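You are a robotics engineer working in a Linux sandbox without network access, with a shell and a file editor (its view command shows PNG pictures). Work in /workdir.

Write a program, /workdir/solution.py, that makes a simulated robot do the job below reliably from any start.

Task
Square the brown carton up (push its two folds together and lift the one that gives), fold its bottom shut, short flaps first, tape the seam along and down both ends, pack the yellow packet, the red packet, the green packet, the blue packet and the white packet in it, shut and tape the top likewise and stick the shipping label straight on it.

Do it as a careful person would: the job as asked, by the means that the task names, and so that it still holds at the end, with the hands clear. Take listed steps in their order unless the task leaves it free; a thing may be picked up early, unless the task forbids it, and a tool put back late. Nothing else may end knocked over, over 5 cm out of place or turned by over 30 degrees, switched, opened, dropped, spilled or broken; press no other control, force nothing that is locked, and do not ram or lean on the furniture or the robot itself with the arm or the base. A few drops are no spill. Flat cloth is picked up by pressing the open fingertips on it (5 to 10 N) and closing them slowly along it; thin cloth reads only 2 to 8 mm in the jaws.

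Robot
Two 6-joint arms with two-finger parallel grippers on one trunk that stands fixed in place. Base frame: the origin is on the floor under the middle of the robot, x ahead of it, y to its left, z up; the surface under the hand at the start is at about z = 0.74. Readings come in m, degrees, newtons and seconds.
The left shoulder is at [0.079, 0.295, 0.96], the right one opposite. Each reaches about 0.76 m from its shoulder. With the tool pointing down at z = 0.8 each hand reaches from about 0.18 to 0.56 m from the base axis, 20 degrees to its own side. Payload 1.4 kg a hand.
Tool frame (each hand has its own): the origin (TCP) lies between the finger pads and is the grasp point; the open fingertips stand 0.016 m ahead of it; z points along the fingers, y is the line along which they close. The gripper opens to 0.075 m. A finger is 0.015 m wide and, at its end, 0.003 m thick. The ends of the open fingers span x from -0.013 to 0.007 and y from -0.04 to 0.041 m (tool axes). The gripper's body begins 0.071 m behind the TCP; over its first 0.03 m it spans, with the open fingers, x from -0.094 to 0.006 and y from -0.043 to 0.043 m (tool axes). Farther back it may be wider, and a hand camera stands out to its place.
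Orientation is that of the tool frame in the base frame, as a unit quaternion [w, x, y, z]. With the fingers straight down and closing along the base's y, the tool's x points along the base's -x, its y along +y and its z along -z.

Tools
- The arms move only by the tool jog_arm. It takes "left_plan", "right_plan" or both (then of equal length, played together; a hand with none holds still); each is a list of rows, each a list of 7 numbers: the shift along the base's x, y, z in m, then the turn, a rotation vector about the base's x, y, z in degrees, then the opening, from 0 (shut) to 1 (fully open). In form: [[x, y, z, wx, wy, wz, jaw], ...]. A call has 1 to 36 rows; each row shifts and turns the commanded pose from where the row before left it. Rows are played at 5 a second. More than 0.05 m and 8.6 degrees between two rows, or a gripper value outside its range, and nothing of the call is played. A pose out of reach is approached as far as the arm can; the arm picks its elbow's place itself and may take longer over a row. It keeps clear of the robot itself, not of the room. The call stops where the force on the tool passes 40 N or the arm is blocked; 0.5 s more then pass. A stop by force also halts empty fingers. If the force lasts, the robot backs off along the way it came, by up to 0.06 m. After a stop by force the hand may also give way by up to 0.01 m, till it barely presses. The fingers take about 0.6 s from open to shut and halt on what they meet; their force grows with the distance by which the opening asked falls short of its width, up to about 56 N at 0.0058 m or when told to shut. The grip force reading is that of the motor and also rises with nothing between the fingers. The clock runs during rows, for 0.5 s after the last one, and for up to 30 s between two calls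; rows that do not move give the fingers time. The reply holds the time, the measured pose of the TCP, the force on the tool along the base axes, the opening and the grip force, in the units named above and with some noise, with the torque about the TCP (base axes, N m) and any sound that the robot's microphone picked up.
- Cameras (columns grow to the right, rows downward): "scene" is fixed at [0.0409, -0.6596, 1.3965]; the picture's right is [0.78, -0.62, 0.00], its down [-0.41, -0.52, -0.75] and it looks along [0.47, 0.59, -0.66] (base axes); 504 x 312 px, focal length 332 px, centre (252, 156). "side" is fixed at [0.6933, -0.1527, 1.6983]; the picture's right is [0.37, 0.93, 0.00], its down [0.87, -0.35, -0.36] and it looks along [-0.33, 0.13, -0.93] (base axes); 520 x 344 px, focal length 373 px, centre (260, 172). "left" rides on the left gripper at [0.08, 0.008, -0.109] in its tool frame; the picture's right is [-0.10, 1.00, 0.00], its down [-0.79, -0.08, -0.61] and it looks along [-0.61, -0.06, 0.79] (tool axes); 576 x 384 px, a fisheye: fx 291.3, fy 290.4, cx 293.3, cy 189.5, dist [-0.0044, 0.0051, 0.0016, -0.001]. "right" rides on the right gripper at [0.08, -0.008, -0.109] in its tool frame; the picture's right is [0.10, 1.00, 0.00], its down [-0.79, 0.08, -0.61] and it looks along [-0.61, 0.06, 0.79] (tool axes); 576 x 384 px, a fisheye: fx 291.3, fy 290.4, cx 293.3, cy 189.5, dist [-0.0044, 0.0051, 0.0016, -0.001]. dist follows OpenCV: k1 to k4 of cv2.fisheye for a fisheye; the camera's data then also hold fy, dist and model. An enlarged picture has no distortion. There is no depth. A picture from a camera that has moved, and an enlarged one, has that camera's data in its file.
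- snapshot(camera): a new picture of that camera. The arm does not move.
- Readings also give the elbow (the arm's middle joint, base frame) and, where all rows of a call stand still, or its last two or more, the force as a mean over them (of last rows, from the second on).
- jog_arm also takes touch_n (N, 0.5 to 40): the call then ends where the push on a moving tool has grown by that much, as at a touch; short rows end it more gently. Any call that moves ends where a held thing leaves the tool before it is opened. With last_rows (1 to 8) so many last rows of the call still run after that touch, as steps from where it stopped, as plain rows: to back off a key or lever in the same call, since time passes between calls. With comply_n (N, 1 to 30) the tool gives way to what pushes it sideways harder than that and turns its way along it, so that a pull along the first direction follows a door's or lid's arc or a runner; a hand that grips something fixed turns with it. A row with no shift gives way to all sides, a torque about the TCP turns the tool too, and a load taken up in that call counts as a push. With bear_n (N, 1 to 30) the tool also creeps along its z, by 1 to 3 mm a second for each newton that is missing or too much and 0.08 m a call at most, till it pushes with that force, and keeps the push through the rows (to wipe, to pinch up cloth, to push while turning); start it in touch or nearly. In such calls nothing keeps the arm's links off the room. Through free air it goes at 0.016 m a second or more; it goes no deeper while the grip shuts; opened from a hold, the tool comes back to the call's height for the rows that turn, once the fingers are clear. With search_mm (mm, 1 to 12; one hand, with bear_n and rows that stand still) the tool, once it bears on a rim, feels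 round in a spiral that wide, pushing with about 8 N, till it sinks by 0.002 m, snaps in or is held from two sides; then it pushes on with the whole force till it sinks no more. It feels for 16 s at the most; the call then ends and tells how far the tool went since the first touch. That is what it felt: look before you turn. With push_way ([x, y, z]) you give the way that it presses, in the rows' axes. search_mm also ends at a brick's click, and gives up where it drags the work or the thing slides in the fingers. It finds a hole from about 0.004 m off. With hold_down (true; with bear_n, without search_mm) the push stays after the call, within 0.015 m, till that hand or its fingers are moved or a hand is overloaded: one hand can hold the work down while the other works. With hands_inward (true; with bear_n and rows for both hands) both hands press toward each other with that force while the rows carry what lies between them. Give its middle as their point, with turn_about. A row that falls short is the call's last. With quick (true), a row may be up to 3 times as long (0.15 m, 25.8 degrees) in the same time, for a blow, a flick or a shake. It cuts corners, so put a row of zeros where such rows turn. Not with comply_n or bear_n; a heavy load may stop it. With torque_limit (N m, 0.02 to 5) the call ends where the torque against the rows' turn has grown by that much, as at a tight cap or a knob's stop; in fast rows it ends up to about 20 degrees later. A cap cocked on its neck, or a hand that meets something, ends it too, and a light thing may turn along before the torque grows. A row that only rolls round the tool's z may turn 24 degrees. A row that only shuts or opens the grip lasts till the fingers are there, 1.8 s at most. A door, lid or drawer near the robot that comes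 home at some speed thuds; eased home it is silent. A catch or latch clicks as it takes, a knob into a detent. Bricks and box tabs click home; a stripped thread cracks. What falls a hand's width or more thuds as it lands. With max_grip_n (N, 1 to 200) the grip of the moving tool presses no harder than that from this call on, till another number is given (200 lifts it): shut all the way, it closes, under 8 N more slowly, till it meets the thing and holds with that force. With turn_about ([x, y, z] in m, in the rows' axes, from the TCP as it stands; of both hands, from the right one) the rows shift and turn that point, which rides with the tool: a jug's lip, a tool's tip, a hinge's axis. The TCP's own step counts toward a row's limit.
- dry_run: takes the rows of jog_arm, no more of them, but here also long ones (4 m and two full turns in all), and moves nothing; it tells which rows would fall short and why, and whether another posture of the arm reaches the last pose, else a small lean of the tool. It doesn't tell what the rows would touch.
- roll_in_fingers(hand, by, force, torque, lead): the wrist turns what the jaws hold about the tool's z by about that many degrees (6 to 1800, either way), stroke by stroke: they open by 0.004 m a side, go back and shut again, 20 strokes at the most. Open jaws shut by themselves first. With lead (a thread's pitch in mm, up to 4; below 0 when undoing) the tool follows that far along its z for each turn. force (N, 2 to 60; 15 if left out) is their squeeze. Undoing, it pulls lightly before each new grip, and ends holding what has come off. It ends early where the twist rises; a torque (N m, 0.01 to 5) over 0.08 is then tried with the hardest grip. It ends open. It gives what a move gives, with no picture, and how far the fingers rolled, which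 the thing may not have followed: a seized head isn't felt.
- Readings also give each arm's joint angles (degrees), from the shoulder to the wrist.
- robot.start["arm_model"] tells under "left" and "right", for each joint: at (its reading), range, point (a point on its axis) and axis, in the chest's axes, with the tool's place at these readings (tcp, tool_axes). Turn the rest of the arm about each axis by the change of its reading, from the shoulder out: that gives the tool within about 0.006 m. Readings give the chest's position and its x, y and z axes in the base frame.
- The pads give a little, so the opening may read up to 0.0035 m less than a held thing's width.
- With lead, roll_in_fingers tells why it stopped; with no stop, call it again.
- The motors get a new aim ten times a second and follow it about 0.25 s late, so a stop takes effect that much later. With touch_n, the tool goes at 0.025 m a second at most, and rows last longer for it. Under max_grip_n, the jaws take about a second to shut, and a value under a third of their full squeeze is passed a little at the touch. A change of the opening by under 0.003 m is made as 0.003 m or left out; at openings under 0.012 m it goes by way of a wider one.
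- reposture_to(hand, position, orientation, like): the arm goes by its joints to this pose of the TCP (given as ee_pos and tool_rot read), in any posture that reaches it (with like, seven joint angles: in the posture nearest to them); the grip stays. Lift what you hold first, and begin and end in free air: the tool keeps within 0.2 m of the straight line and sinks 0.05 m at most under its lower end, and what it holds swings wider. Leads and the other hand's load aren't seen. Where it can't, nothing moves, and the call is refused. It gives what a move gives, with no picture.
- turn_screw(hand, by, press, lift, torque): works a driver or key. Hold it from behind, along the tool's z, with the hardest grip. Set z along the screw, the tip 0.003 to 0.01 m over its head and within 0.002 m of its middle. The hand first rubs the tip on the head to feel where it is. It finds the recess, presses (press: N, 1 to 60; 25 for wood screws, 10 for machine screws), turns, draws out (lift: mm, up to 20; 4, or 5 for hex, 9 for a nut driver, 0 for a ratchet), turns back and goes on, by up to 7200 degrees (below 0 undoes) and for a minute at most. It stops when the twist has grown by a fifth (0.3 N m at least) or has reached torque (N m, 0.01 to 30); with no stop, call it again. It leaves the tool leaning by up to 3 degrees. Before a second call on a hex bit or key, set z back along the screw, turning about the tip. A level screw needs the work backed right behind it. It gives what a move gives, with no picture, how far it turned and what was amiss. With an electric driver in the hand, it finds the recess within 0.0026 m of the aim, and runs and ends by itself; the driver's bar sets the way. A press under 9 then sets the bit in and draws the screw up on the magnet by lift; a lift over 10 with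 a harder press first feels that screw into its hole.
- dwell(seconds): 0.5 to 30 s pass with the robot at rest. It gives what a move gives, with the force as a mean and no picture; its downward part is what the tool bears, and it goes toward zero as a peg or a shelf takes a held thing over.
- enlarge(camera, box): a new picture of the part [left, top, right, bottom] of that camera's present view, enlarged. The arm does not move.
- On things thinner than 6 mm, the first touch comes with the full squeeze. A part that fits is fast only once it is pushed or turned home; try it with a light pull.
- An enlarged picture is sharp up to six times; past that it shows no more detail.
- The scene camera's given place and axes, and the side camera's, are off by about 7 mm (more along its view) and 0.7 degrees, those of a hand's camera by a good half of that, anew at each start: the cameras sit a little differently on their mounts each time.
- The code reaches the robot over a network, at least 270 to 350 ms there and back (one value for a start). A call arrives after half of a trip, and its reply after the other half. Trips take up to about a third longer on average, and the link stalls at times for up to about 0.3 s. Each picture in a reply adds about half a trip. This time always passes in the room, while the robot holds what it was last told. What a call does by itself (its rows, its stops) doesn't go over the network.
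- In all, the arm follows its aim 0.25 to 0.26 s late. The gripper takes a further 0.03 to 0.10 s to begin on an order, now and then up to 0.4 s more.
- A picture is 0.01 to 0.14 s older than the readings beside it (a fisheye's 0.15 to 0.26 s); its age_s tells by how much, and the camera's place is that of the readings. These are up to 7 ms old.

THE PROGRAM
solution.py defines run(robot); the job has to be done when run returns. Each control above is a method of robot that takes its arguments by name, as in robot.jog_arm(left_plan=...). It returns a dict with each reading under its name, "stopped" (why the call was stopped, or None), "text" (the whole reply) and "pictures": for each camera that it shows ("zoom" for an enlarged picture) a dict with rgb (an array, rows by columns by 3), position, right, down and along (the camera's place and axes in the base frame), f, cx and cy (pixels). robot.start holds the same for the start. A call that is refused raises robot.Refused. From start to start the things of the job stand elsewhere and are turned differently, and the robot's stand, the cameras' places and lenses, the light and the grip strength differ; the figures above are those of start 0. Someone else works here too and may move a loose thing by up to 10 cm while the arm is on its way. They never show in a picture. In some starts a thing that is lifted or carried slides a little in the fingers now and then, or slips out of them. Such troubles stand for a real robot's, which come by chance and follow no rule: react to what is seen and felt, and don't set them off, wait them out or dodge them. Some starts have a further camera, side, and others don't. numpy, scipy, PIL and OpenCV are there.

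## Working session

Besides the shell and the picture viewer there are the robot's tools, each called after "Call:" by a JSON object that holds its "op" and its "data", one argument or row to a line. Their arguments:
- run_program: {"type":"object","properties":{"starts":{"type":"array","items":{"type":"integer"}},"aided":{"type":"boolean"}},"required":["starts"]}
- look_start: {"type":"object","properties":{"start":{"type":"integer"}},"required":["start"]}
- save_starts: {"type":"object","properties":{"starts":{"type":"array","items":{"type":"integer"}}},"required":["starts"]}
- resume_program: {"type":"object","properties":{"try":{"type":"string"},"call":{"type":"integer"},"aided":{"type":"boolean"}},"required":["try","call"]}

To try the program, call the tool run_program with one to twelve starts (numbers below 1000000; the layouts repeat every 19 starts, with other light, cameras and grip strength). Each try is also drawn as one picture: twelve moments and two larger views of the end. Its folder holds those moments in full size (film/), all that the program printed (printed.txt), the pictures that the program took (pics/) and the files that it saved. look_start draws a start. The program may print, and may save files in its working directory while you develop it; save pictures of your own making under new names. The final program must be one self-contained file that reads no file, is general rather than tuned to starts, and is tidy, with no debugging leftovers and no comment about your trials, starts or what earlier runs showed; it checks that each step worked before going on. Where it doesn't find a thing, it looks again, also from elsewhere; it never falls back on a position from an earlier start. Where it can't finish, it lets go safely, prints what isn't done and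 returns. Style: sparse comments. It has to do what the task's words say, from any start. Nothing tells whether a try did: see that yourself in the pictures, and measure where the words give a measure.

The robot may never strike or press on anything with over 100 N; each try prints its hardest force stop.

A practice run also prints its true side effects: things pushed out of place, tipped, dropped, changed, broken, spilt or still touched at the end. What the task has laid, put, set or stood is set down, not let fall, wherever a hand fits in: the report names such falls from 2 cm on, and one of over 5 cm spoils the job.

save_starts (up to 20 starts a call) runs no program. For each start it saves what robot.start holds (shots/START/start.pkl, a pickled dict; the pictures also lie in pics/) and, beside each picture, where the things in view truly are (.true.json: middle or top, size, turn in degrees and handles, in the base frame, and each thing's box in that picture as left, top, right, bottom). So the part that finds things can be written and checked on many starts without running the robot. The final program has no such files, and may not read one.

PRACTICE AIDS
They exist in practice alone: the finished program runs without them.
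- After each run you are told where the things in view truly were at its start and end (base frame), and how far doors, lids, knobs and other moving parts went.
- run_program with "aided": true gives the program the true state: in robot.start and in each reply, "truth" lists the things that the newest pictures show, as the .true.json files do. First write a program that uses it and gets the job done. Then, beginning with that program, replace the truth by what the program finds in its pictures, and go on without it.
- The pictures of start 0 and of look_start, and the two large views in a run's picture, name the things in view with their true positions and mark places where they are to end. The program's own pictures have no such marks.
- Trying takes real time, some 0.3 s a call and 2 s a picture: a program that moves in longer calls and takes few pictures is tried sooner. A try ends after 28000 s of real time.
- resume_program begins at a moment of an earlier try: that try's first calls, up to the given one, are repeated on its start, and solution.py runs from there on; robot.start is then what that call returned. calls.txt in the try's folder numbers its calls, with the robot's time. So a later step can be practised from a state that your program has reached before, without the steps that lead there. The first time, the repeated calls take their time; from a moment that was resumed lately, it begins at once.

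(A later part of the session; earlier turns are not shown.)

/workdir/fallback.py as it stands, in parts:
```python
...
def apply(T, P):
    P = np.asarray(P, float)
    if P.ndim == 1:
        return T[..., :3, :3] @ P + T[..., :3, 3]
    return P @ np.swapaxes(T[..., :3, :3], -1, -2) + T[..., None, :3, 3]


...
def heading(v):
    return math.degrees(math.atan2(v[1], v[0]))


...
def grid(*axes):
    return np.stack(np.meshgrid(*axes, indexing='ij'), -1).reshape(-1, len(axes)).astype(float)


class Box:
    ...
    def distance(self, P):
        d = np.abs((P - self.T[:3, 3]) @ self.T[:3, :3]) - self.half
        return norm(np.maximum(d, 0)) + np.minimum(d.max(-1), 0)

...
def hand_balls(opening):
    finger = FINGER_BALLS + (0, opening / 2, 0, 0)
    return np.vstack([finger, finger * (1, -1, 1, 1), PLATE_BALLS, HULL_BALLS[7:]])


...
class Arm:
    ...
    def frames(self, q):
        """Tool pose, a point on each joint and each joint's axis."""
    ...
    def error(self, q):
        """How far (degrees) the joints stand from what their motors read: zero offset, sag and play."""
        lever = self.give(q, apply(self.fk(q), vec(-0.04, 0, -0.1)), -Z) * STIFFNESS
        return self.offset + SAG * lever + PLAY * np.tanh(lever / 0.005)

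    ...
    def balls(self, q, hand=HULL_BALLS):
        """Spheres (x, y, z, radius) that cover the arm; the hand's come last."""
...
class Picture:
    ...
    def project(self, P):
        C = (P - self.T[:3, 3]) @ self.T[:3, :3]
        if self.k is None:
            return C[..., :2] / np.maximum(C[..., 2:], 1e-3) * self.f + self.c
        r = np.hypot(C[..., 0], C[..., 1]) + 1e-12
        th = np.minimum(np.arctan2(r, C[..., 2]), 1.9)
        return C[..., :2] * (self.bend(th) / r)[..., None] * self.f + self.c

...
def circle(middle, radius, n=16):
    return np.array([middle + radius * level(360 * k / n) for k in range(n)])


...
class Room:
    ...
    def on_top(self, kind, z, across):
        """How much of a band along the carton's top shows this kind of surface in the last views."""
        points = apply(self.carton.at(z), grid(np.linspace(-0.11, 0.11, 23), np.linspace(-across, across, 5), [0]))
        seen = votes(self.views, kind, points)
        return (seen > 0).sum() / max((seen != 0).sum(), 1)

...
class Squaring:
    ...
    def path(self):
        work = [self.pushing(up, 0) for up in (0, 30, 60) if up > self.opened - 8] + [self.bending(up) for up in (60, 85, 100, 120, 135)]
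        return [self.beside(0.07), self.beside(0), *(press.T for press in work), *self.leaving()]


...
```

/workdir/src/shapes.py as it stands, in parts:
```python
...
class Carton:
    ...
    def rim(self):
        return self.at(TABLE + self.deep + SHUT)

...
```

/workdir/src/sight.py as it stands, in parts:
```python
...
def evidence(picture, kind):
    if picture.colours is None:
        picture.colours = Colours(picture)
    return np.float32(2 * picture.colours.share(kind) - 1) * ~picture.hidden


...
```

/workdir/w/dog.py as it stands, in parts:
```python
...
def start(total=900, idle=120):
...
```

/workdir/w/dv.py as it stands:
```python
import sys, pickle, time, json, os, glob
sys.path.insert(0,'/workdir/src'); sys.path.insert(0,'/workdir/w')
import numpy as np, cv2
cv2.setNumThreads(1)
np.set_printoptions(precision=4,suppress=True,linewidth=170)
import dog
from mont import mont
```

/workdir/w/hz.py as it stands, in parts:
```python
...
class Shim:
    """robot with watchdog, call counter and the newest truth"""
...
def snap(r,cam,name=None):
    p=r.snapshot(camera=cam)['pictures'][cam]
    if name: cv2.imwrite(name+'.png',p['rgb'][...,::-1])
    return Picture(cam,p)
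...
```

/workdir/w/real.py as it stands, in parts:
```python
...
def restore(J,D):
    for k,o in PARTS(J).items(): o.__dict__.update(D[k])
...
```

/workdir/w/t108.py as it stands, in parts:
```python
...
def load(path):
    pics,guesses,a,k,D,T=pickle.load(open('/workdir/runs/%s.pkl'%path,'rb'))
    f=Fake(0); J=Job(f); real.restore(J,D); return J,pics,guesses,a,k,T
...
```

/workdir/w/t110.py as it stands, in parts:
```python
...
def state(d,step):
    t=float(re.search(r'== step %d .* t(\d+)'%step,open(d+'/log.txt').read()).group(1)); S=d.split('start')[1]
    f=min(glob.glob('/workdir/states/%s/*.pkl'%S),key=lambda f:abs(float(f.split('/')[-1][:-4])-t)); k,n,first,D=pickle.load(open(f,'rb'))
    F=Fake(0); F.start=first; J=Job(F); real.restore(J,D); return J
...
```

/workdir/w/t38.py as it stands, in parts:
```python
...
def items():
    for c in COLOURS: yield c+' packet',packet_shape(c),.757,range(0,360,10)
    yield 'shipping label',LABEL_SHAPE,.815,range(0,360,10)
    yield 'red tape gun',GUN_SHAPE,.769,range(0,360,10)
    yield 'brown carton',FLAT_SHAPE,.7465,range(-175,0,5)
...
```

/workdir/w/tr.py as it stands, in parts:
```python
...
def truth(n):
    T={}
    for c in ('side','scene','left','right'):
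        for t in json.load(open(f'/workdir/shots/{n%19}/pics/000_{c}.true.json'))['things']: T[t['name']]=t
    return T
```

```bash
cd /workdir/w; cat > t120.py <<'E'
from t110 import *
for d,q in (('/workdir/runs/106_start43',vec(61,19,129,4,134,49)),('/workdir/runs/106_start45',vec(72,29,118,3,107,95))):
    J=state(d,9); a=J.rig.arm['left']; print(a.offset.round(1),a.shift.round(4))
    qq=q-a.error(q)
    for nm,x in(('true',q),('motor',qq)):
        B=np.vstack([a.balls(x),a.balls(x,hand_balls(.075))[15:]])
        if nm=='motor': B[:,:3]-=a.shift
        g=SHELF.distance(B[:,:3])-B[:,3]; p=np.hypot(B[:,0],B[:,1])-.025-B[:,3]
        k=g.argsort()[:4]; print(nm,k,g[k].round(4),B[k].round(3).tolist(),'pole',p.argmin(),p.min().round(3))
    print(a.frames(q)[1].round(3))
E
python3 t120.py; grep -n "robot's body" -r /workdir/runs/*/log.txt | grep '>>' | cut -c1-220 | tail -20; ls t1[0-9].py; cat t12.py | head -30
```

```text
[-0.1  0.   0.4  0.5  0.4 -1.8] [ 0.0062 -0.0038  0.0025]
true [26 74 73 25] [-0.0064 -0.0064  0.0231  0.0231] [[0.176, 0.021, 0.842, 0.017], [0.176, 0.021, 0.842, 0.017], [0.198, 0.02, 0.869, 0.01], [0.198, 0.02, 0.869, 0.01]] pole 26 0.135
motor [26 74 73 25] [-0.0106 -0.0106  0.0188  0.0188] [[0.171, 0.015, 0.843, 0.017], [0.171, 0.015, 0.843, 0.017], [0.193, 0.015, 0.87, 0.01], [0.193, 0.015, 0.87, 0.01]] pole 26 0.13
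[[0.066 0.296 0.963]
 [0.076 0.279 0.963]
 [0.117 0.204 1.212]
 [0.205 0.045 1.036]
 [0.222 0.015 0.971]
 [0.222 0.015 0.971]]
[ 0.1  0.2 -0.   2.8  1.5 -0.3] [ 0.0126 -0.0058 -0.0001]
true [63 18 40 26] [0.0027 0.0039 0.0062 0.0064] [[0.18, -0.082, 0.857, 0.012], [0.199, -0.084, 0.856, 0.03], [0.182, -0.076, 0.833, 0.011], [0.098, -0.138, 0.888, 0.017]] pole 10 0.096
motor [63 18 40 37] [-0.0086 -0.0074 -0.0052  0.0027] [[0.168, -0.086, 0.865, 0.012], [0.188, -0.088, 0.863, 0.03], [0.171, -0.082, 0.84, 0.011], [0.177, -0.092, 0.826, 0.01]] pole 10 0.085
[[ 0.073  0.294  0.96 ]
 [ 0.079  0.275  0.96 ]
 [ 0.118  0.154  1.191]
 [ 0.175 -0.021  1.018]
 [ 0.187 -0.056  0.954]
 [ 0.187 -0.056  0.954]]
/workdir/runs/012_start0/log.txt:19:   >> ["right hand out of reach, approached as far as the arm can: row 6 (row 6: the arm would meet the robot's body; short by 0.011 m and 1.0 degrees)"]
/workdir/runs/030_start0/log.txt:3:   >> ["left hand out of reach, approached as far as the arm can: row 4 (row 4: the arm would meet the robot's body; short by 0.018 m and 3.0 degrees)"]
/workdir/runs/030_start0/log.txt:5:   >> ["left hand out of reach, approached as far as the arm can: row 1 (row 1: the arm would meet the robot's body; short by 0.008 m and 1.0 degrees)"]
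/workdir/runs/030_start0/log.txt:10:   >> ["left hand out of reach, approached as far as the arm can: row 1 (row 1: the arm would meet the robot's body; short by 0.013 m and 1.0 degrees)"]
/workdir/runs/059_start0/log.txt:20:   >> ["left hand out of reach, approached as far as the arm can: row 3 (row 3: the arm would meet the robot's body; short by 0.007 m and 0.0 degrees)"]
/workdir/runs/059_start0/log.txt:25:   >> ["right hand out of reach, approached as far as the arm can: row 4 (row 4: the arm would meet the robot's body; short by 0.006 m and 0.0 degrees)"]
/workdir/runs/059_start0/log.txt:36:   >> ["left hand out of reach, approached as far as the arm can: row 2 (row 2: the arm would meet the robot's body; short by 0.011 m and 0.0 degrees)"]
/workdir/runs/059_start0/log.txt:37:   >> ["left hand out of reach, approached as far as the arm can: row 1 (row 1: the arm would meet the robot's body; short by 0.011 m and 0.0 degrees)"]
/workdir/runs/059_start0/log.txt:45:   >> ["right hand out of reach, approached as far as the arm can: row 4 (row 4: the arm would meet the robot's body; short by 0.009 m and 0.0 degrees)"]
/workdir/runs/059_start0/log.txt:59:   >> ["left hand out of reach, approached as far as the arm can: row 3 (row 3: the arm would meet the robot's body; short by 0.008 m and 0.0 degrees)"]
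/workdir/runs/059_start0/log.txt:82:   >> ["left hand out of reach, approached as far as the arm can: row 4 (row 4: the arm would meet the robot's body; short by 0.004 m and 0.0 degrees)"]
/workdir/runs/067_start1/log.txt:14:   >> 147s ["right hand out of reach, approached as far as the arm can: row 10 (row 10: the arm would meet the robot's body; short by 0.007 m and 2.0 degrees)"]
/workdir/runs/075_start1/log.txt:2:   >> 147s ["right hand out of reach, approached as far as the arm can: row 10 (row 10: the arm would meet the robot's body; short by 0.007 m and 2.0 degrees)"]
/workdir/runs/106_start43/log.txt:66:   >> 982s ["left hand out of reach, approached as far as the arm can: row 14 (row 14: the arm would meet the robot's body; short by 0.009 m and 3.0 degrees)"]
/workdir/runs/106_start43/log.txt:70:   >> 984s ["left hand out of reach, approached as far as the arm can: row 1 (row 1: the arm would meet the robot's body; short by 0.013 m and 0.0 degrees)"]
/workdir/runs/106_start43/log.txt:74:   >> 986s ["left hand out of reach, approached as far as the arm can: row 1 (row 1: the arm would meet the robot's body; short by 0.012 m and 0.0 degrees)"]
/workdir/runs/106_start45/log.txt:118:   >> 1615s ["left hand out of reach, approached as far as the arm can: row 2 (row 2: the arm would meet the robot's body; short by 0.008 m and 0.0 degrees)"]
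/workdir/runs/106_start45/log.txt:124:   >> 1685s ["left hand out of reach, approached as far as the arm can: row 2 (row 2: the arm would meet the robot's body; short by 0.005 m and 0.0 degrees)"]
t10.py
t11.py
t12.py
t13.py
t14.py
t15.py
t16.py
t17.py
t18.py
from col import *
from lay import truth
import itertools
def path(c,yaw,s,psi,cam,c1,yaw1,far=.1355,H=.186,n=5):
    out=[]
    u0=level(yaw); p0=vec(c[0],c[1],.74)+np.cross(Z,u0)*far; u1=level(yaw1); p1=vec(c1[0],c1[1],.74)-np.cross(Z,u1)*.088
    for k in np.linspace(0,1,n):
        u=level(yaw+(yaw1-yaw)*k); v=np.cross(Z,u); piv=p0+(p1-p0)*k
        M=about(piv,u,-90*k); hinge=piv-v*H+Z*.175
        z=v*math.cos(math.radians(psi))+u*math.sin(math.radians(psi))
        out.append(M@about(hinge,u,-15*(1-k))@pose(hinge-v*.068+u*s,tool(z,cam*np.cross(Z,z))))
    return out
def ev(h,P):
    P=[shifted(P[0],-P[0][:3,2]*.06)]+P
    q,m=anyik(ch[h],P[1]); mg=99; Q=[]; sh=1; tr=1
    for T in P:
        q,m=ch[h].ik(T,q,80); mg=min(mg,ch[h].margin(q) if m<.001 else -m*1000); Q.append(q); B=balls(h,q); sh=min(sh,shelf(B)); tr=min(tr,(np.hypot(B[2:,0],B[2:,1])-B[2:,3]).min())
    return mg,sh,tr,Q
if __name__=='__main__':
  for n in range(19):
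    t=truth(n)['brown carton']; yaw=t['yaw']; c=np.array(t['centre'])+level(yaw)*.09
    o=''
    for h,ss,ps in(('left',(-.045,),(45,60,75)),('right',(.045,),(0,-20,-40,-60))):
        res=[]
        for s,psi,cam in itertools.product(ss,ps,(1,-1)):
            mg,sh,tr,Q=ev(h,path(c,yaw,s,psi,cam,(.36,-.19),-47)); res.append((min(mg,sh*1000+5,25),round(mg),round(sh*1000),round(tr,2),psi,cam))
        res.sort(key=lambda r:-r[0]); o+='  %s %s %s'%(h[0],res[0][1:],res[1][1:])
    print(n,c[:2].round(2),yaw,o)
```

```bash
cd /workdir/w; cat > t121.py <<'E'
from t110 import *
d='/workdir/runs/106_start43'
pics,name,a,k,D,T=pickle.load(open(d+'/see465.pkl','rb'))
J=state(d,9); real.restore(J,D)
for c in COLOURS: print(c,J.room.where[c][:3,3].round(3),round(heading(J.room.where[c][:,0])),J.room.size[c])
for n,t in T.items():
    if 'packet' in n: print(n,t['centre'],t['yaw'],t['size'])
cv2.imwrite('/tmp/a.jpg',np.vstack([cv2.resize(pics[0].rgb[...,::-1],(576,384)),cv2.resize(cv2.imread(d+'/step_trouble467.jpg'),(576,312))]))
E
python3 t121.py; sed -n '462,468p' /workdir/runs/106_start43/calls.txt | cut -c1-600; grep -A22 '== step 2 ' /workdir/runs/106_start43/log.txt | cut -c1-160
```

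```text
yellow [0.33  0.051 0.757] 180 [0.095 0.05  0.034]
red [0.355 0.139 0.757] 166 [0.095 0.05  0.034]
green [0.504 0.225 0.757] 140 [0.095 0.05  0.034]
blue [0.454 0.127 0.757] -85 [0.095 0.05  0.034]
white [0.354 0.225 0.757] -20 [0.095 0.05  0.034]
yellow packet [0.328, 0.052, 0.757] 180.0 [0.095, 0.05, 0.034]
red packet [0.354, 0.14, 0.757] 165.0 [0.095, 0.05, 0.034]
green packet [0.504, 0.225, 0.757] 140.0 [0.095, 0.05, 0.034]
blue packet [0.453, 0.129, 0.757] -85.0 [0.095, 0.05, 0.034]
white packet [0.351, 0.225, 0.757] -20.0 [0.095, 0.05, 0.034]
462 919.2 s jog_arm
463 924.6 s jog_arm
464 926.0 s dwell
465 926.3 s snapshot
466 928.9 s jog_arm
467 936.0 s jog_arm
468 936.3 s snapshot
== step 2 making room call 143 t215
  #147 see yellow True [0.319 0.007] err[ 4 -2  0] dyaw0.5
  #163 see green True [0.472 0.009] err[1 0 0] dyaw0.1
  #174 see white True [ 0.639 -0.172] err[ 0 -3  0] dyaw0.9
  #185 see white True [ 0.355 -0.152] err[ 2 -4  0] dyaw0.6 tilt2
== step 3 squaring the carton call 195 t324
  #207 fit True q0.93 (0.413 -0.281 -94 sh87 L e0 n0 f0) err[ 3 -3  1] dyaw-0.7 tilt0 bW=178 cpu0.1
  #223 fit True q0.85 (0.409 -0.300 -95 sh8 L e0 n0 f0) err[ 2 -4 -1] dyaw-0.8 tilt0 bW=98 lW=82 rW=82 cpu0.1
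  #242 fit True q0.82 (0.413 -0.325 -94 sh-1 L e0 n0 f0) err[ 2 -5 -1] dyaw-0.0 tilt0 bW=90 lW=90 rW=90 cpu0.1
   now (0.413 -0.325 -94 sh-1 L e0 n0 f0) err[ 2 -5 -1] dyaw-0.0 tilt0 bW=90 lW=90 rW=90
== step 4 standing it up call 245 t451
  #257 fit True q0.83 (0.421 -0.278 -90 sh-1 L e0 n0 f0) err[ 4 -2 -1] dyaw0.1 tilt0 bW=90 lW=90 rW=90 cpu0.1
  #280 fit True q0.91 (0.414 -0.173 -40 sh1 S e0 n0 f0) err[ 3 -1 -1] dyaw0.8 tilt90 bW=90 lW=90 rW=90 cpu0.1
   now (0.414 -0.173 -40 sh1 S e0 n0 f0) err[ 3 -1 -1] dyaw0.8 tilt90 bW=90 lW=90 rW=90
== step 5 folding the bottom call 283 t530
  #299 fit True q0.78 (0.416 -0.172 -40 sh0 S e60 n0 f0) err[ 5  0 -1] dyaw0.3 tilt90 bW=90 lB=59 lW=90 rB=62 rW=90 cpu0.1
  #322 fit True q0.87 (0.429 -0.186 -41 sh0 S e90 n90 f0) err[ 9 -5 -1] dyaw0.4 tilt90 bW=90 fB=90 fT=3 lB=90 lW=90 rB=90 rW=90 cpu0.1
  #337 fit True q0.93 (0.417 -0.185 -42 sh0 S e90 n90 f90) err[-1  3 -1] dyaw-0.9 tilt90 bB=90 bT=-2 bW=92 fB=90 lB=90 lW=88 rB=90 rW=88 cpu0.1
   now (0.417 -0.185 -42 sh0 S e90 n90 f90) err[ 0  4 -1] dyaw-0.9 tilt90 bB=90 bT=-2 bW=92 fB=90 lB=90 lW=88 rB=90
== step 6 taping the bottom call 340 t666
  #343 see gun True [ 0.506 -0.604] err[ 1 -1  0] dyaw0.5
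   sight droop 0.5 shift [-1.   0.  -0.1]
   weight 3.57
```

View /tmp/a.jpg

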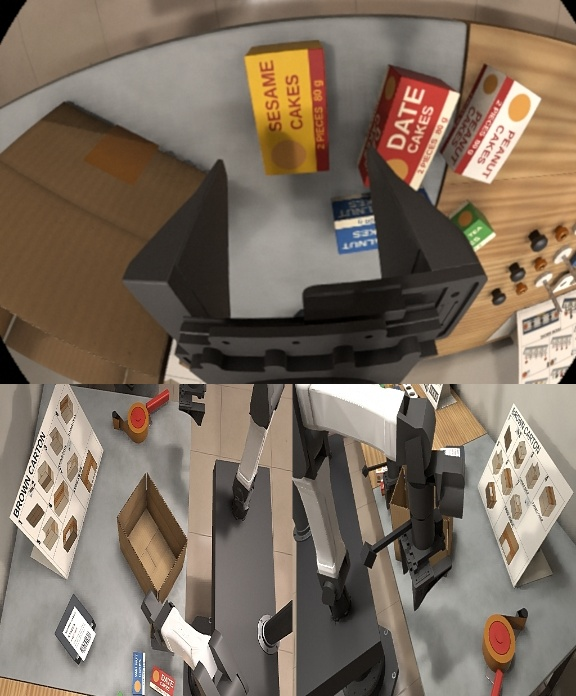

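```bash
cd /workdir; ./lc 106_start44 '== step 14' 200 170 | grep -v -E 'weight|roller (ready|away)' | awk '/== step 16/{p=1} p||/on_top|!!|== step|left end|fit /' | head -80; ls runs/106_start44 | grep -E 'fit.*jpg|trouble' | tr '\n' ' '; grep -h 'on_top tape' runs/10[36]_*/log.txt | awk '{print $3}' | sort | uniq -c
```

```text
== step 14 folding the top call 561 t1187
 #573 fit True q0.73 (0.435 -0.176 -41 sh0 SF e0 n0 f0) err[ 6 -3 1] dyaw0.4 bW=91 lW=89 rW=89
 #593 fit True q0.76 (0.433 -0.174 -41 sh0 SF e60 n0 f0) err[4 0 1] dyaw0.2 bW=91 lT=55 lW=89 rT=55 rW=89
 #610 fit True q0.95 (0.451 -0.183 -40 sh0 SF e90 n90 f0) err[ 7 -2 1] dyaw1.0 bT=87 bW=91 lT=90 lW=89 rT=90 rW=89
 #631 fit True q0.94 (0.444 -0.185 -42 sh0 SF e90 n90 f90) err[-1 0 1] dyaw-0.9 bT=90 bW=91 fT=90 lT=90 lW=89 rT=90 rW=89
== step 15 taping the top call 634 t1346
 roller left end [rip, rip, snap, rip] a-127 w4 z-58 lean48 side1 yaw-2 F[-7. -2. 2.] tq[-0.2 0.97 -0.03] o0.0220
 #694 fit True q0.87 (0.456 -0.191 -41 sh0 SF e90 n90 f90) err[ 4 -2 1] dyaw0.3 bT=90 bW=91 fT=90 lT=90 lW=89 rT=90 rW=89
 on_top tape 0.61
!! TROUBLE taping the top : the tape does not cover the seam ['seal:79', 'tape:384', 'require:26'] call 694
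 #704 fit True q0.89 (0.456 -0.191 -41 sh0 SF e90 n90 f90) err[ 4 -2 1] dyaw0.4 bT=90 bW=91 fT=90 lT=90 lW=89 rT=90 rW=89
 #710 fit True q0.87 (0.457 -0.193 -40 sh0 SF e90 n90 f90) err[ 5 -4 1] dyaw1.0 bT=90 bW=91 fT=90 lT=90 lW=89 rT=90 rW=89
 #728 fit True q0.90 (0.453 -0.181 -36 sh0 SF e90 n90 f90) err[ 5 -4 1] dyaw-0.5 bT=90 bW=91 fT=90 lT=90 lW=89 rT=90 rW=89
 #734 fit True q0.89 (0.455 -0.177 -35 sh0 SF e90 n90 f90) err[6 0 1] dyaw0.7 bT=90 bW=91 fT=90 lT=90 lW=89 rT=90 rW=89
 #743 fit True q0.82 (0.448 -0.177 -36 sh0 SF e90 n90 f90) err[-1 0 1] dyaw-0.0 bT=90 bW=91 fT=90 lT=90 lW=89 rT=90 rW=89
 roller left end [rip, rip, snap, rip] a-127 w-4 z-65 lean47 side2 yaw-2 F[-7. -2. 2.] tq[-0.2 0.98 -0.13] o0.0220
 #803 fit True q0.92 (0.461 -0.185 -35 sh0 SF e90 n90 f90) err[ 4 -3 1] dyaw0.2 bT=90 bW=91 fT=90 lT=90 lW=89 rT=90 rW=89
 on_top tape 0.88
!! TROUBLE taping the top : the tape does not cover the seam ['seal:79', 'tape:384', 'require:26'] call 803
 #813 fit True q0.88 (0.462 -0.185 -34 sh0 SF e90 n90 f90) err[ 5 -2 1] dyaw0.7 bT=90 bW=91 fT=90 lT=90 lW=89 rT=90 rW=89
 #819 fit True q0.87 (0.461 -0.185 -36 sh0 SF e90 n90 f90) err[ 4 -3 1] dyaw-0.6 bT=90 bW=91 fT=90 lT=90 lW=89 rT=90 rW=89
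 #831 fit True q0.92 (0.457 -0.174 -35 sh0 SF e90 n90 f90) err[ 4 -3 1] dyaw-0.1 bT=90 bW=91 fT=90 lT=90 lW=89 rT=90 rW=89
 #837 fit True q0.95 (0.459 -0.172 -34 sh0 SF e90 n90 f90) err[ 6 -2 1] dyaw0.9 bT=90 bW=91 fT=90 lT=90 lW=89 rT=90 rW=89
 #858 fit True q0.91 (0.457 -0.174 -35 sh0 SF e90 n90 f90) err[ 4 -4 1] dyaw-0.1 bT=90 bW=91 fT=90 lT=90 lW=89 rT=90 rW=89
 roller left end [rip, rip, snap, rip] a-129 w-2 z-64 lean47 side2 yaw-1 F[-4. -0. 2.] tq[-0.11 0.97 0.01] o0.0220
 #918 fit True q0.84 (0.473 -0.179 -33 sh0 SF e90 n90 f90) err[ 5 -2 1] dyaw0.2 bT=90 bW=91 fT=90 lT=90 lW=89 rT=90 rW=89
 on_top tape 0.71
!! TROUBLE taping the top : the tape does not cover the seam ['seal:79', 'tape:384', 'require:26'] call 918
 #934 fit True q0.94 (0.473 -0.180 -33 sh0 SF e90 n91 f93) err[ 5 -3 1] dyaw0.4 bT=90 bW=91 fT=90 lT=90 lW=89 rT=90 rW=89
 #946 fit True q0.89 (0.473 -0.179 -32 sh0 SF e90 n91 f93) err[ 5 -2 1] dyaw0.9 bT=90 bW=91 fT=90 lT=90 lW=89 rT=90 rW=89
 #964 fit True q0.88 (0.462 -0.167 -35 sh0 SF e90 n91 f93) err[ 4 -3 1] dyaw-0.3 bT=90 bW=91 fT=90 lT=90 lW=89 rT=90 rW=89
 #970 fit True q0.89 (0.464 -0.165 -34 sh0 SF e90 n90 f93) err[ 6 -1 1] dyaw1.1 bT=90 bW=91 fT=90 lT=90 lW=89 rT=90 rW=89
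 #985 fit True q0.87 (0.460 -0.165 -35 sh0 SF e90 n90 f90) err[ 2 -1 1] dyaw-0.1 bT=90 bW=91 fT=90 lT=90 lW=89 rT=90 rW=89
 roller left end [rip, rip, snap, rip] a-127 w-3 z-63 lean47 side2 yaw-1 F[-5. 0. 1.] tq[-0.16 1.03 -0.07] o0.0220
 #1047 fit True q0.90 (0.477 -0.173 -33 sh0 SF e90 n90 f90) err[ 5 -2 1] dyaw-1.0 bT=90 bW=91 fT=90 lT=90 lW=89 rT=90 rW=89
 on_top tape 1.00
== step 16 sticking the label on call 1050 t2186
 #1062 see label True [0.637 0.048] err[-1 -1 0] dyaw0.3
 >> 2243s ['right hand out of reach, approached as far as the arm can: row 2 (row 2: joint 4 at its end (1 is at the shoulder); short by 0.008 m and 0.0 degrees)']
!! TROUBLE sticking the label on : right hand out of reach, approached as far as the arm can: row 2 (row 2: joint 4 at its end (1 is at the shoulder); short by 0.008 m an
 t2243 l p[ 0.411 -0.187 0.865] e[0. 0. 0.] er0.0 F[-0.1 0.5 3.5] o0.0004 g10 q[ 66 49 95 -24 119 -75]
 t2243 r p[ 0.503 -0.242 0.881] e[0. 0. 0.] er0.0 F[-13.5 -1.1 -1.7] o0.0000 g41 q[ 8 59 40 86 80 -48]
 #1087 fit True q0.80 (0.451 -0.158 -33 sh0 SF e90 n64 f51) err[ 4 -3 1] dyaw0.3 bT=90 bW=91 fT=90 lT=90 lW=89 rT=90 rW=89
 #1093 fit True q0.80 (0.452 -0.159 -33 sh0 SF e90 n64 f51) err[ 5 -4 1] dyaw-0.0 bT=90 bW=91 fT=90 lT=90 lW=89 rT=90 rW=89
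 fit3 [-0.147 0.002 2.232] q0.42
 #1099 see label False 
 #1099 see label False 
 #1112 see label False 
 #1118 see label False 
 #1130 see label False 
 #1142 see label False 
 #1160 see label False 
 #1167 see label False 
 #1173 see label False 
!! TROUBLE sticking the label on : the label is nowhere to be seen ['stick_label:88', 'find:414', 'hunt:217'] call 1173
 t2383 l p[0.27 0.468 1. ] e[ 1. -1. 0.] er0.7 F[-0.6 -1. -0.5] o0.0749 g0 q[-36 6 94 80 90 -36]
 t2383 r p[ 0.3 -0.383 0.929] e[-1. -1. -0.] er0.9 F[ 6.3 -1.8 -0.2] o0.0749 g0 q[-18 13 104 71 86 -23]
 #1182 fit True q0.78 (0.450 -0.158 -35 sh0 SF e90 n82 f60) err[ 4 -3 1] dyaw-1.6 bT=90 bW=91 fT=90 lT=90 lW=89 rT=90 rW=89
 #1188 fit True q0.82 (0.451 -0.157 -33 sh0 SF e90 n82 f60) err[ 4 -2 1] dyaw-0.4 bT=90 bW=91 fT=90 lT=90 lW=89 rT=90 rW=89
 fit3 [-0.169 0.015 -5.161] q0.00
 #1194 see label False 
 #1194 see label False 
 #1207 see label False 
 #1215 see label False 
 #1227 see label False 
 #1233 see label False 
 #1251 see label False 
 #1258 see label False 
 #1270 see label False 
!! TROUBLE sticking the label on : the label is nowhere to be seen ['stick_label:88', 'find:414', 'hunt:217'] call 1270
 t2514 l p[0.272 0.47 1. ] e[ 3. 0. -0.] er0.6 F[ 2.3 0. -0.6] o0.0749 g0 q[-36 7 93 80 90 -35]
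 t2514 r p[ 0.276 -0.422 0.901] e[-2. -1. -1.] er0.8 F[ 3.7 -3.6 0.6] o0.0749 g0 q[-40 14 111 62 72 -10]
 #1285 fit True q0.87 (0.448 -0.157 -34 sh0 SF e90 n90 f79) err[ 1 -2 1] dyaw-1.5 bT=90 bW=91 fT=90 lT=90 lW=89 rT=90 rW=89
 #1297 fit True q0.87 (0.450 -0.158 -33 sh0 SF e90 n90 f79) err[ 4 -3 1] dyaw-0.3 bT=90 bW=91 fT=90 lT=90 lW=89 rT=90 rW=89
 fit3 [ 0.179 -0.048 -8.343] q0.13
 #1309 see label False 
 #1309 see label False 
 #1322 see label False 
 #1340 see label False 
 #1352 see label False 
fit1047.jpg fit1087.jpg fit1093.jpg fit1182.jpg fit1188.jpg fit1285.jpg fit1297.jpg fit175.jpg fit191.jpg fit204.jpg fit210.jpg fit225.jpg fit250.jpg fit263.jpg fit280.jpg fit307.jpg fit372.jpg fit393.jpg fit408.jpg fit430.jpg fit573.jpg fit593.jpg fit610.jpg fit631.jpg fit694.jpg fit704.jpg fit710.jpg fit728.jpg fit734.jpg fit743.jpg fit803.jpg fit813.jpg fit819.jpg fit831.jpg fit837.jpg fit858.jpg fit918.jpg fit934.jpg fit946.jpg fit964.jpg fit970.jpg fit98.jpg fit985.jpg step_trouble1073.jpg step_trouble1173.jpg step_trouble1270.jpg step_trouble1382.jpg step_trouble694.jpg step_trouble803.jpg step_trouble918.jpg      42 0.00
      2 0.02
      1 0.61
      1 0.71
      1 0.78
      1 0.88
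      1 0.95
      1 0.96
      2 0.98
     36 1.00
```

```bash
cd /workdir; cat src/sight.py | sed -n 1,110p
```

```text
from shapes import *

# ---------------------------------------------------------------- finding things

TINTS = {'card': (57, 15, 0.28, 1.5), 'red': (3, 24, 0.5, 3), 'yellow': (80, 10, 0.55, 3), 'green': (135, 35, 0.32, 3),
         'blue': (-138, 35, 0.3, 3), 'disc': (61, 9, 0.52, 0.92), 'tape': (64, 12, 0.68, 3),
         'orange': (48, 28, 0.17, 3), 'handle': (2, 20, 0.28, 3)}


def ramp(value, middle, width):
    return np.clip((value - middle) / width + 0.5, 0, 1)


class Colours:
    """How well each pixel of a picture goes with each kind of surface, from 0 to 1."""

    def __init__(self, picture):
        dim = max(110 - picture.grey.mean(), 0)
        rgb = (cv2.GaussianBlur(np.float32(picture.rgb), (0, 0), 0.1 + dim / 70) + np.float32(4 + dim / 8)) / np.float32(picture.grey + dim / 8)
        a, b = np.log(rgb[..., 0] / rgb[..., 1]), np.log(rgb[..., 1] / rgb[..., 2])
        self.hue, self.strength, self.light = np.degrees(np.arctan2(b, a)), np.hypot(a, b), rgb.mean(-1)
        plain = np.float32((self.strength < 0.09) & (self.light > 0.45) & (self.light < 1.25) | (self.share('card') > 0.5) & (self.light > 0.7))
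        wide = [cv2.blur(cv2.blur(m * ~picture.hidden, (41, 41)), (41, 41)) for m in (plain * self.light, plain)]
        around = (wide[0] + 0.02) / (wide[1] + 0.02)
        headroom = np.float32(255 / picture.grey.mean()) / around - 1
        self.lighter = (self.light / around - 1) / np.clip(headroom / 0.4, 0.3, 1)

    def share(self, kind):
        if kind in TINTS:
            hue, span, least, most = TINTS[kind]
            return (ramp(-np.abs(wrap(self.hue - hue)), -span, 6) * ramp(self.strength, least, 0.12)
                    * ramp(-self.strength, -most, 0.1) * ramp(self.light, 0.16, 0.06))
        if kind == 'table':
            return ramp(-self.strength, -0.13, 0.06) * ramp(self.light, 0.45, 0.1) * ramp(-self.light, -1.35, 0.15)
        if kind == 'pale':
            return ramp(-self.strength, -0.25, 0.1)
        if kind == 'lit':
            return ramp(self.light, 0.68, 0.1)
        if kind == 'white':
            return ramp(self.lighter, 0.2, 0.12) * ramp(-self.strength, -0.3, 0.12)
        if kind == 'paper':
            return cv2.morphologyEx(self.share('white'), cv2.MORPH_CLOSE, np.ones((5, 5)))
        if kind == 'feeder':
            dark = ramp(-self.light, -0.8, 0.2) * ramp(-self.strength, -0.3, 0.1)
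            return cv2.morphologyEx(np.maximum(dark, self.share('white')), cv2.MORPH_CLOSE, np.ones((5, 5)))
        if kind == 'roll':
            return np.minimum((self.share('tape') + self.share('orange')) / 2 + self.share('handle'), 1)
        colour, face = kind.split()
        parts = [colour, 'disc', 'red' if colour in ('yellow', 'white') else 'white']
        own = np.minimum(sum(map(self.share, parts)), 1)
        return cv2.morphologyEx(own, cv2.MORPH_CLOSE, np.ones((3, 3) if face == 'top' else (7, 7)))


def evidence(picture, kind):
    if picture.colours is None:
        picture.colours = Colours(picture)
    return np.float32(2 * picture.colours.share(kind) - 1) * ~picture.hidden


def paint(mask, picture, polygons, corner=0):
    uv = np.clip(picture.project(np.vstack(polygons)) - corner, -3000, 3000)
    for part in np.split(np.rint(uv * 16).astype(np.int32), np.cumsum([len(p) for p in polygons[:-1]], dtype=int)):
        cv2.fillPoly(mask, [part], 1, shift=4)
    return mask


class Window:
    """The part of a picture round a shape; polygons that are given as unknown speak neither for nor against it."""

    def __init__(self, picture, shape, reach, unknown):
        points = np.vstack([p for _, polygons in shape for p in polygons])
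        uv, border = picture.project(points), 12 + 300 * reach / norm(points - picture.T[:3, 3]).min()
        self.picture = picture
        self.lo = np.clip(uv.min(0) - border, 0, (picture.w - 1, picture.h - 1)).astype(int)
        hi = np.clip(uv.max(0) + border, self.lo + 1, (picture.w, picture.h)).astype(int)
        part = np.s_[self.lo[1]:hi[1], self.lo[0]:hi[0]]
        self.known = np.float32(~picture.hidden[part])
        if unknown:
            self.known *= 1 - paint(np.zeros_like(self.known), picture, unknown, self.lo)
        self.maps = [evidence(picture, kind)[part] * self.known for kind, _ in shape]

    def masks(self, shape):
        return [paint(np.zeros_like(self.known), self.picture, polygons, self.lo) for _, polygons in shape]

    def score(self, shape):
        return sum(np.vdot(mask, m) for mask, m in zip(self.masks(shape), self.maps))

    def tally(self, shape):
        """For each layer: evidence and pixels along the inside of its outline, and along the outside."""
        out = []
        for mask, m in zip(self.masks(shape), self.maps):
            outside = cv2.dilate(mask, np.ones((13, 13))) - cv2.dilate(mask, np.ones((3, 3)))
            inside = cv2.erode(mask, np.ones((3, 3))) - cv2.erode(mask, np.ones((13, 13)))
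            out.append([np.vdot(zone, values) for zone in (inside, outside) for values in (m, self.known)])
        return np.array(out)


def fit(pictures, shape_at, start, steps, unknown=()):
    """The numbers near start for which shape_at(numbers) fits the pictures best, and how well (-1 to 1)."""
    start, steps = np.array(start, float), np.array(steps, float)
    windows = [Window(p, shape_at(start), 3 * steps[0], unknown) for p in pictures]
    x = np.zeros(len(start))

    def cost(x):
        shape = shape_at(start + x * steps)
        return 3 * x @ x - sum(w.score(shape) for w in windows)

    for size in (1, -0.3):
        simplex = x + size * np.vstack([0 * x, np.eye(len(x))])
        x = minimize(cost, x, method='Nelder-Mead',
```

```bash
cd /workdir; sed -n 110,184p src/sight.py; cd w; cat > t122.py <<'E'
from t110 import *
import sys
ims=[]
for a in sys.argv[1:]:
    d,n=a.split('/'); d='/workdir/runs/'+d
    pics,g,a,k,D,T=pickle.load(open(d+'/fit%s.pkl'%n,'rb'))
    J=state(d,9); real.restore(J,D); R=J.room; R.views=pics; c=R.carton
    pts=apply(c.rim(),grid(np.linspace(-.11,.11,23),np.linspace(-.004,.004,5),[0]))
    print(a,R.on_top('tape',c.rim()[2,3],.004)); row=[]
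    for p in pics[-2:]:
        uv=p.project(pts); ev=evidence(p,'tape'); im=p.rgb[...,::-1].copy(); e=np.dstack([np.uint8(127+127*ev)]*3)
        ij=np.clip(np.rint(uv).astype(int),0,(575,383)); C=p.colours
        print(p.name if hasattr(p,'name') else '', 'hue',np.percentile(C.hue[ij[:,1],ij[:,0]],(5,50,95)).round(),'str',np.percentile(C.strength[ij[:,1],ij[:,0]],(5,50,95)).round(2),'light',np.percentile(C.light[ij[:,1],ij[:,0]],(5,50,95)).round(2))
        for u in uv[2::5]: cv2.circle(e,tuple(map(int,u)),1,(0,0,255),-1)
        cx,cy=np.clip(uv.mean(0).astype(int),(160,110),(416,274))
        row+=[im[cy-110:cy+110,cx-160:cx+160],e[cy-110:cy+110,cx-160:cx+160]]
    ims.append(np.hstack(row))
cv2.imwrite('/tmp/a.jpg',np.vstack(ims))
E
python3 t122.py 106_start44/694 106_start44/803 106_start44/918 106_start50/333
```

```text
        x = minimize(cost, x, method='Nelder-Mead',
                     options=dict(initial_simplex=simplex, xatol=0.03, fatol=1e9, maxfev=50 * len(x))).x
    tally = sum(w.tally(shape_at(start + x * steps)) for w in windows)
    inside, outside = tally[:, 0] / (tally[:, 1] + 30), tally[:, 2] / (tally[:, 3] + 30)
    return start + x * steps, float(np.mean(inside - outside) / 2)


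SEARCH_CORNER, SEARCH_SHAPE, SEARCH_RES = vec(0.06, -0.82, 0), (220, 332), 0.004


def fused(pictures, kind, z):
    """The evidence of all pictures, laid on the level at height z."""
    total, count = np.zeros(SEARCH_SHAPE, np.float32), np.full(SEARCH_SHAPE, 0.3, np.float32)
    for p in pictures:
        flat, seen = p.from_above(evidence(p, kind), SEARCH_CORNER + Z * z, SEARCH_SHAPE, SEARCH_RES)
        cells = SEARCH_CORNER[:2] + np.moveaxis(np.indices(SEARCH_SHAPE), 0, -1) * SEARCH_RES
        weight = seen * np.clip(2 - 0.8 * norm(cells - p.T[:2, 3]) / max(p.T[2, 3] - z, 0.01), 0, 1)
        total += flat * weight
        count += weight
    return total / count


def search(pictures, shape, z, yaws, count, allowed):
    """The likeliest (x, y, yaw) of a shape whose origin is at height z, anywhere on the table."""
    half = int(max(norm(np.vstack(polygons)[:, :2]).max() for _, polygons in shape) / SEARCH_RES) + 5
    maps, scores = [fused(pictures, kind, z + polygons[0][:, 2].mean()) for kind, polygons in shape], []
    for yaw in yaws:
        scores.append(0)
        for (_, polygons), m in zip(moved(shape, placed(0, 0, 0, yaw)), maps):
            mask = np.zeros((2 * half + 1,) * 2, np.float32)
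            for p in polygons:
                cv2.fillPoly(mask, [np.rint((p[:, 1::-1] / SEARCH_RES + half) * 16).astype(np.int32)], 1, shift=4)
            ring = cv2.dilate(mask, np.ones((7, 7))) - mask
            scores[-1] += cv2.filter2D(m, -1, mask / mask.sum() - 0.5 * ring / ring.sum(), borderType=cv2.BORDER_CONSTANT)
    cells = SEARCH_CORNER[:2, None, None] + np.indices(SEARCH_SHAPE) * SEARCH_RES
    scores, found = np.where(allowed(*cells), scores, -9), []
    for _ in range(count):
        k, r, c = np.unravel_index(scores.argmax(), scores.shape)
        found.append(vec(*SEARCH_CORNER[:2] + vec(r, c) * SEARCH_RES, yaws[k]))
        scores[:, max(r - 10, 0):r + 10, max(c - 10, 0):c + 10] = -9
    return found


def leaflet_among(pictures, places):
    """The pose at which the leaning sheet is most plainly lighter inside its rim than outside."""
    rims = [apply(places @ LEAFLET_SLOPE, traced(rectangle(-d, 0.297 + d, -0.21 - d, 0.21 + d, 0), 6)) for d in (-0.012, 0.012)]
    score = np.zeros(len(places))
    for p in pictures:
        if p.shows(rims[0].mean(0)).mean() > 0.2:
            light = np.where(p.hidden, np.nan, np.log(cv2.blur(p.rgb[..., 0], (3, 3)) + np.float32(8)))
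            inner, outer = map(p.project, rims)
            step = np.clip(p.sample(light, inner) - p.sample(light, outer), -0.15, 0.15)
            score += np.nansum(step * (p.inside(inner) & p.inside(outer)), -1)
    return places[score.argmax()]


def votes(pictures, kind, points):
    """For each point, how far the pictures speak for this kind of surface there."""
    return sum(p.shows(points) * p.sample(evidence(p, kind), p.project(points)) for p in pictures)


def coloured(picture, colour, T, size):
    """The share of a packet's top at T that shows this colour."""
    points = apply(T, grid(np.linspace(-0.4, 0.4, 9), np.linspace(-0.4, 0.4, 7), [0.5]) * size)
    return (votes([picture], colour.replace('white', 'pale'), points) + picture.shows(points)).mean(-1) / 2


def colour_of(pictures, T, size):
    return max(COLOURS, key=lambda colour: sum(coloured(p, colour, T, size) for p in pictures))


def best_views(pictures, shape, count):
    points = np.vstack([polygons[0] for _, polygons in shape])
    worth = [np.mean(p.shows(points) * (p.T[2, 3] - points[:, 2]) / norm(points - p.T[:3, 3]) ** 2) for p in pictures]
    return [pictures[k] for k in np.argsort(worth)[::-1][:count] if worth[k] > 0.2 * max(worth)]
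((), 0) 0.6086956521739131
left hue [37. 62. 65.] str [0.21 0.88 1.02] light [0.73 0.77 1.28]
right hue [50. 58. 63.] str [0.52 0.74 0.92] light [0.76 0.82 0.96]
((), 0) 0.8782608695652174
left hue [55. 64. 65.] str [0.61 0.94 1.05] light [0.75 0.8  0.92]
right hue [58. 63. 64.] str [0.71 0.92 0.95] light [0.72 0.75 0.83]
((), 0) 0.7128712871287128
left hue [45. 64. 65.] str [0.41 0.96 1.03] light [0.73 0.76 1.04]
right hue [51. 59. 63.] str [0.53 0.73 0.92] light [0.79 0.88 0.98]
((), 0) 0.7761194029850746
left hue [53. 63. 65.] str [0.62 0.99 1.09] light [0.72 0.78 0.96]
right hue [40. 52. 61.] str [0.33 0.57 0.93] light [0.77 0.97 1.23]
```

View /tmp/a.jpg

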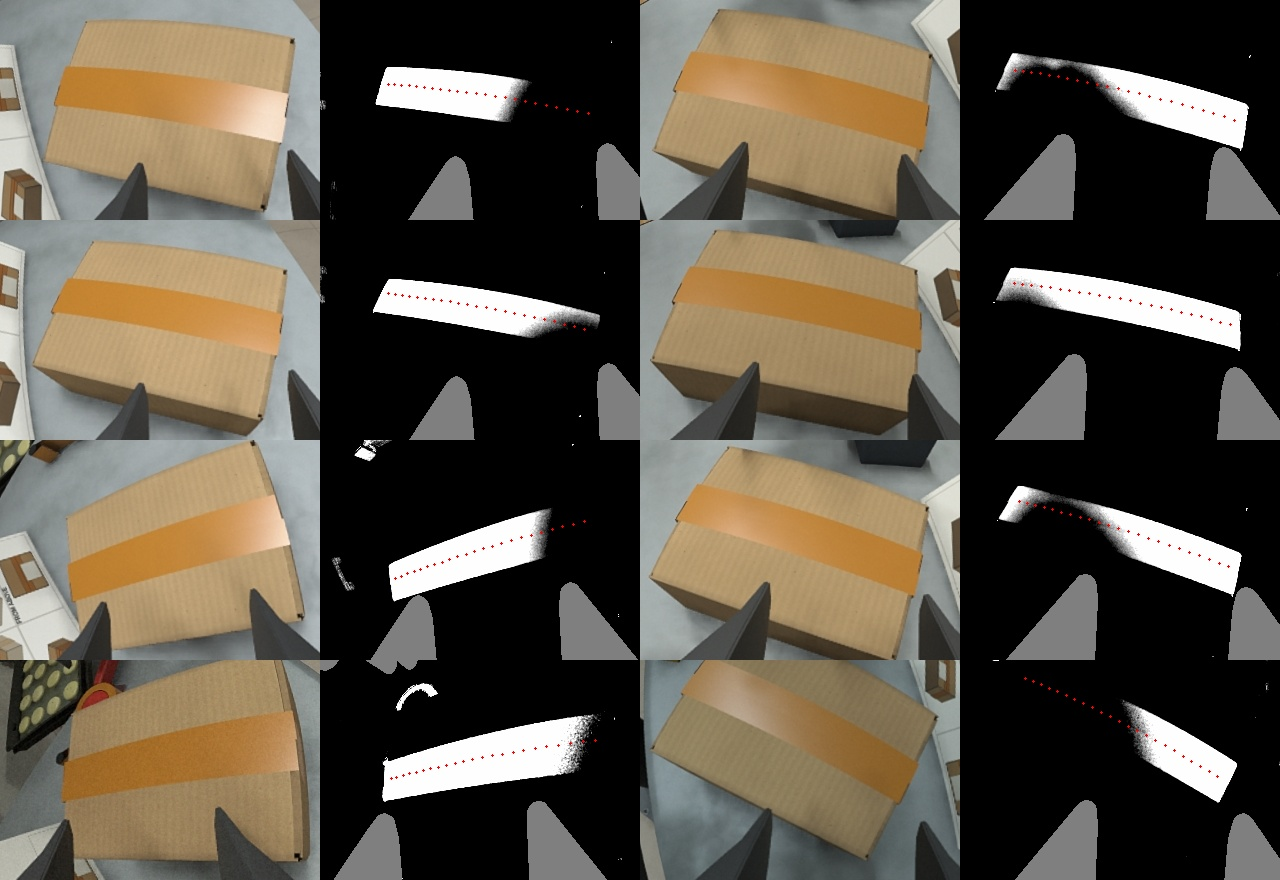

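```bash
cd /workdir; grep -m1 'joint 4.*stick_label' runs/106_start44/log.txt | cut -c150-400; ./lc 106_start50 '== step 8' 60 200 | grep -v roller; sed -n '607,617p' runs/106_start50/calls.txt | tr '\n' ';'
```

```text
; short by 0.008 m and 0.0 degrees) ['stick_label:90', 'lay:451', 'dab:432', 'move:116', 'play:112'] call 1073
== step 8 standing it on its bottom call 463 t895
 #482 fit True q0.85 (0.435 -0.173 -41 sh0 SF e0 n0 f0) err[ 3 -2 1] dyaw0.4 bW=90 lW=90 rW=90
 on_top tape 0.00
 on_top lit 0.01
 now (0.435 -0.173 -41 sh0 SF e0 n0 f0) err[ 3 -2 1] dyaw0.4 bW=90 lW=90 rW=90
== step 9 packing the yellow packet call 485 t942
 #495 see yellow True [0.236 0.096] err[-1 2 0] dyaw-0.5
 #506 see yellow True [0.252 0.103] err[-2 2 0] dyaw-0.5
 coloured 0.45
 now (0.435 -0.173 -41 sh0 SF e0 n0 f0) err[ 4 -2 1] dyaw0.4 bW=90 rW=90
== step 10 packing the red packet call 519 t1022
 #529 see red True [0.251 0.259] err[0 1 0] dyaw-0.7
 #540 see red False 
 #546 see red True [0.227 0.087] err[-2 1 0] dyaw0.2
!! TROUBLE packing the red packet : the red packet has moved ['pack:82', 'pack:168', 'pick:59', 'require:26'] call 546
 t1075 l p[0.272 0.471 0.998] e[ 2. 1. -2.] er0.7 F[ 0.3 0.3 -0.7] o0.0722 g0 q[-32 9 92 79 90 -33]
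 t1075 r p[0.316 0.166 0.94 ] e[-1. 2. -2.] er1.0 F[-6.8 -6.7 -1.4] o0.0749 g0 q[48 58 38 78 63 97]
 #555 fit True q0.80 (0.436 -0.171 -41 sh0 SF e0 n0 f0) err[4 0 1] dyaw0.2 bW=90 lW=90 rW=90
 #565 see red True [0.226 0.088] err[-3 2 0] dyaw0.3
 #576 see red True [0.253 0.071] err[-1 0 0] dyaw-0.1
 coloured 0.55
 now (0.436 -0.171 -41 sh0 SF e0 n0 f0) err[4 0 1] dyaw0.2 bW=90 rW=90
== step 11 packing the green packet call 589 t1169
 #599 see green True [0.383 0.135] err[2 1 0] dyaw-0.3
 #610 see green True [0.354 0.123] err[-1 0 0] dyaw0.3
!! TROUBLE packing the green packet : stopped in row 3 (right hand): the force on the tool passed its limit at 53 N (the readings are from after the stop); the commanded pose is now the measured one [
 t1231 l p[0.271 0.471 0.997] e[0. 0. 0.] er0.0 F[-0.4 -0.3 -0.6] o0.0714 g0 q[-32 9 92 79 90 -32]
 t1231 r p[ 0.443 -0.12 0.835] e[0. 0. 0.] er0.0 F[-1. -0.6 14.1] o0.0513 g17 q[14 36 94 38 75 56]
 #638 fit False q0.26 (0.436 -0.171 -41 sh0 SF e0 n0 f0) err[35 19 1] dyaw-18.8 bW=90 fT=34 lW=90 rW=90
 #646 fit True q0.61 (0.385 -0.265 -21 sh0 SF e0 n0 f0) err[ 4 -5 1] dyaw0.9 bW=90 fT=34 lW=90 rW=90
 #656 fit True q0.60 (0.385 -0.265 -21 sh0 SF e0 n0 f0) err[ 4 -5 1] dyaw0.7 bW=90 fT=34 lW=90 rW=90
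 #661 see green False 
 #673 see green False 
 #673 see green False 
 #673 see green False 
 #673 see green True [ 0.488 -0.009] err[1 0 0] dyaw-25.7 tilt90
!! TROUBLE packing the green packet : the green packet has moved ['pack:82', 'pack:168', 'pick:59', 'require:26'] call 673
 t1328 l p[0.273 0.469 1. ] e[ 3. -1. 0.] er0.7 F[ 1.8 1. -0.1] o0.0745 g0 q[-33 9 91 79 90 -32]
 t1328 r p[0.393 0.061 0.854] e[-2. -1. 1.] er0.9 F[-1.3 -1.3 2.9] o0.0749 g0 q[ 66 65 61 69 146 -101]
 #688 fit True q0.73 (0.385 -0.262 -21 sh0 SF e0 n0 f0) err[ 4 -2 1] dyaw0.8 bW=90 fT=34 lW=90 rW=90
 #698 see green False 
 #716 see green False 
 #716 see green False 
 #716 see green True [ 0.489 -0.008] err[2 1 0] dyaw-24.7 tilt90
 #728 see green False 
 #734 see green False 
 #734 see green False 
 #734 see green True [0.375 0.022] err[1 0 0] dyaw-76.3 tilt90
 coloured 0.45
 now (0.385 -0.262 -21 sh0 SF e0 n0 f0) err[ 3 -4 1] dyaw-0.2 bW=90 fT=26 lW=90 rW=90
== step 12 packing the blue packet call 748 t1462
 #752 see blue True [0.444 0.251] err[-1 2 0] dyaw-0.3
 #763 see blue True [0.33 0.148] err[-1 0 0] dyaw-0.3
 coloured 0.43
 now (0.385 -0.262 -21 sh0 SF e0 n0 f0) err[ 3 -4 1] dyaw-0.2 bW=90 fT=26 lW=90 rW=90
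== step 13 packing the white packet call 776 t1524
 #786 see white True [0.46 0.12] err[2 2 0] dyaw-0.3
 #797 see white True [0.428 0.073] err[0 0 0] dyaw-0.1
 coloured 0.22
!! TROUBLE packing the white packet : the white packet is not seen in the carton ['pack:82', 'pack:182', 'require:26'] call 807
607 1202.7 s jog_arm;608 1209.1 s jog_arm;609 1210.4 s dwell;610 1210.7 s snapshot;611 1213.4 s jog_arm;612 1217.4 s jog_arm;613 1218.8 s jog_arm;614 1225.7 s jog_arm;615 1229.3 s jog_arm;616 1230.7 s jog_arm;617 1231.1 s snapshot;
```

```bash
cd /workdir; grep -m1 '53 N' runs/106_start50/log.txt | cut -c150-400; grep -m1 'TROUBLE.*53 N' runs/106_start50/log.txt | cut -c190-400; cat > solution.py <<'E'
import sys; sys.path[:0]=['/workdir/w','/workdir/src']
from hz import *
def run(robot):
    r=Shim(robot,600)
    print(r.start['right_opening'],r.start['right_ee_pos'],r.start['right_ft_force'])
    ims=[]
    for c in ('right','scene','side'):
        try: ims.append(cv2.resize(snap(r,c).rgb[...,::-1],(576,384)))
        except Exception as e: print(e)
    cv2.imwrite('/tmp/a.jpg',np.hstack(ims))
    for k,t in r.truth.items():
        if 'packet' in k or k=='brown carton': print(k,{a:b for a,b in t.items() if a not in('box','name')})
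E
cat w/stub.py
```

```text
stop); the commanded pose is now the measured one ['pack:82', 'pack:176', 'move:116', 'play:112'] call 616
sured one ['pack:82', 'pack:176', 'move:116', 'play:112'] call 616
import sys; sys.path.insert(0,'/workdir/w')
from real import *
def hook(r,J):
    w=J.rig.weigh
    def weigh(h,T): w(h,T); print('   weight %.2f'%J.rig.load[h].weight)
    J.rig.weigh=weigh
def run(robot): go(robot,18,4,hook)
```

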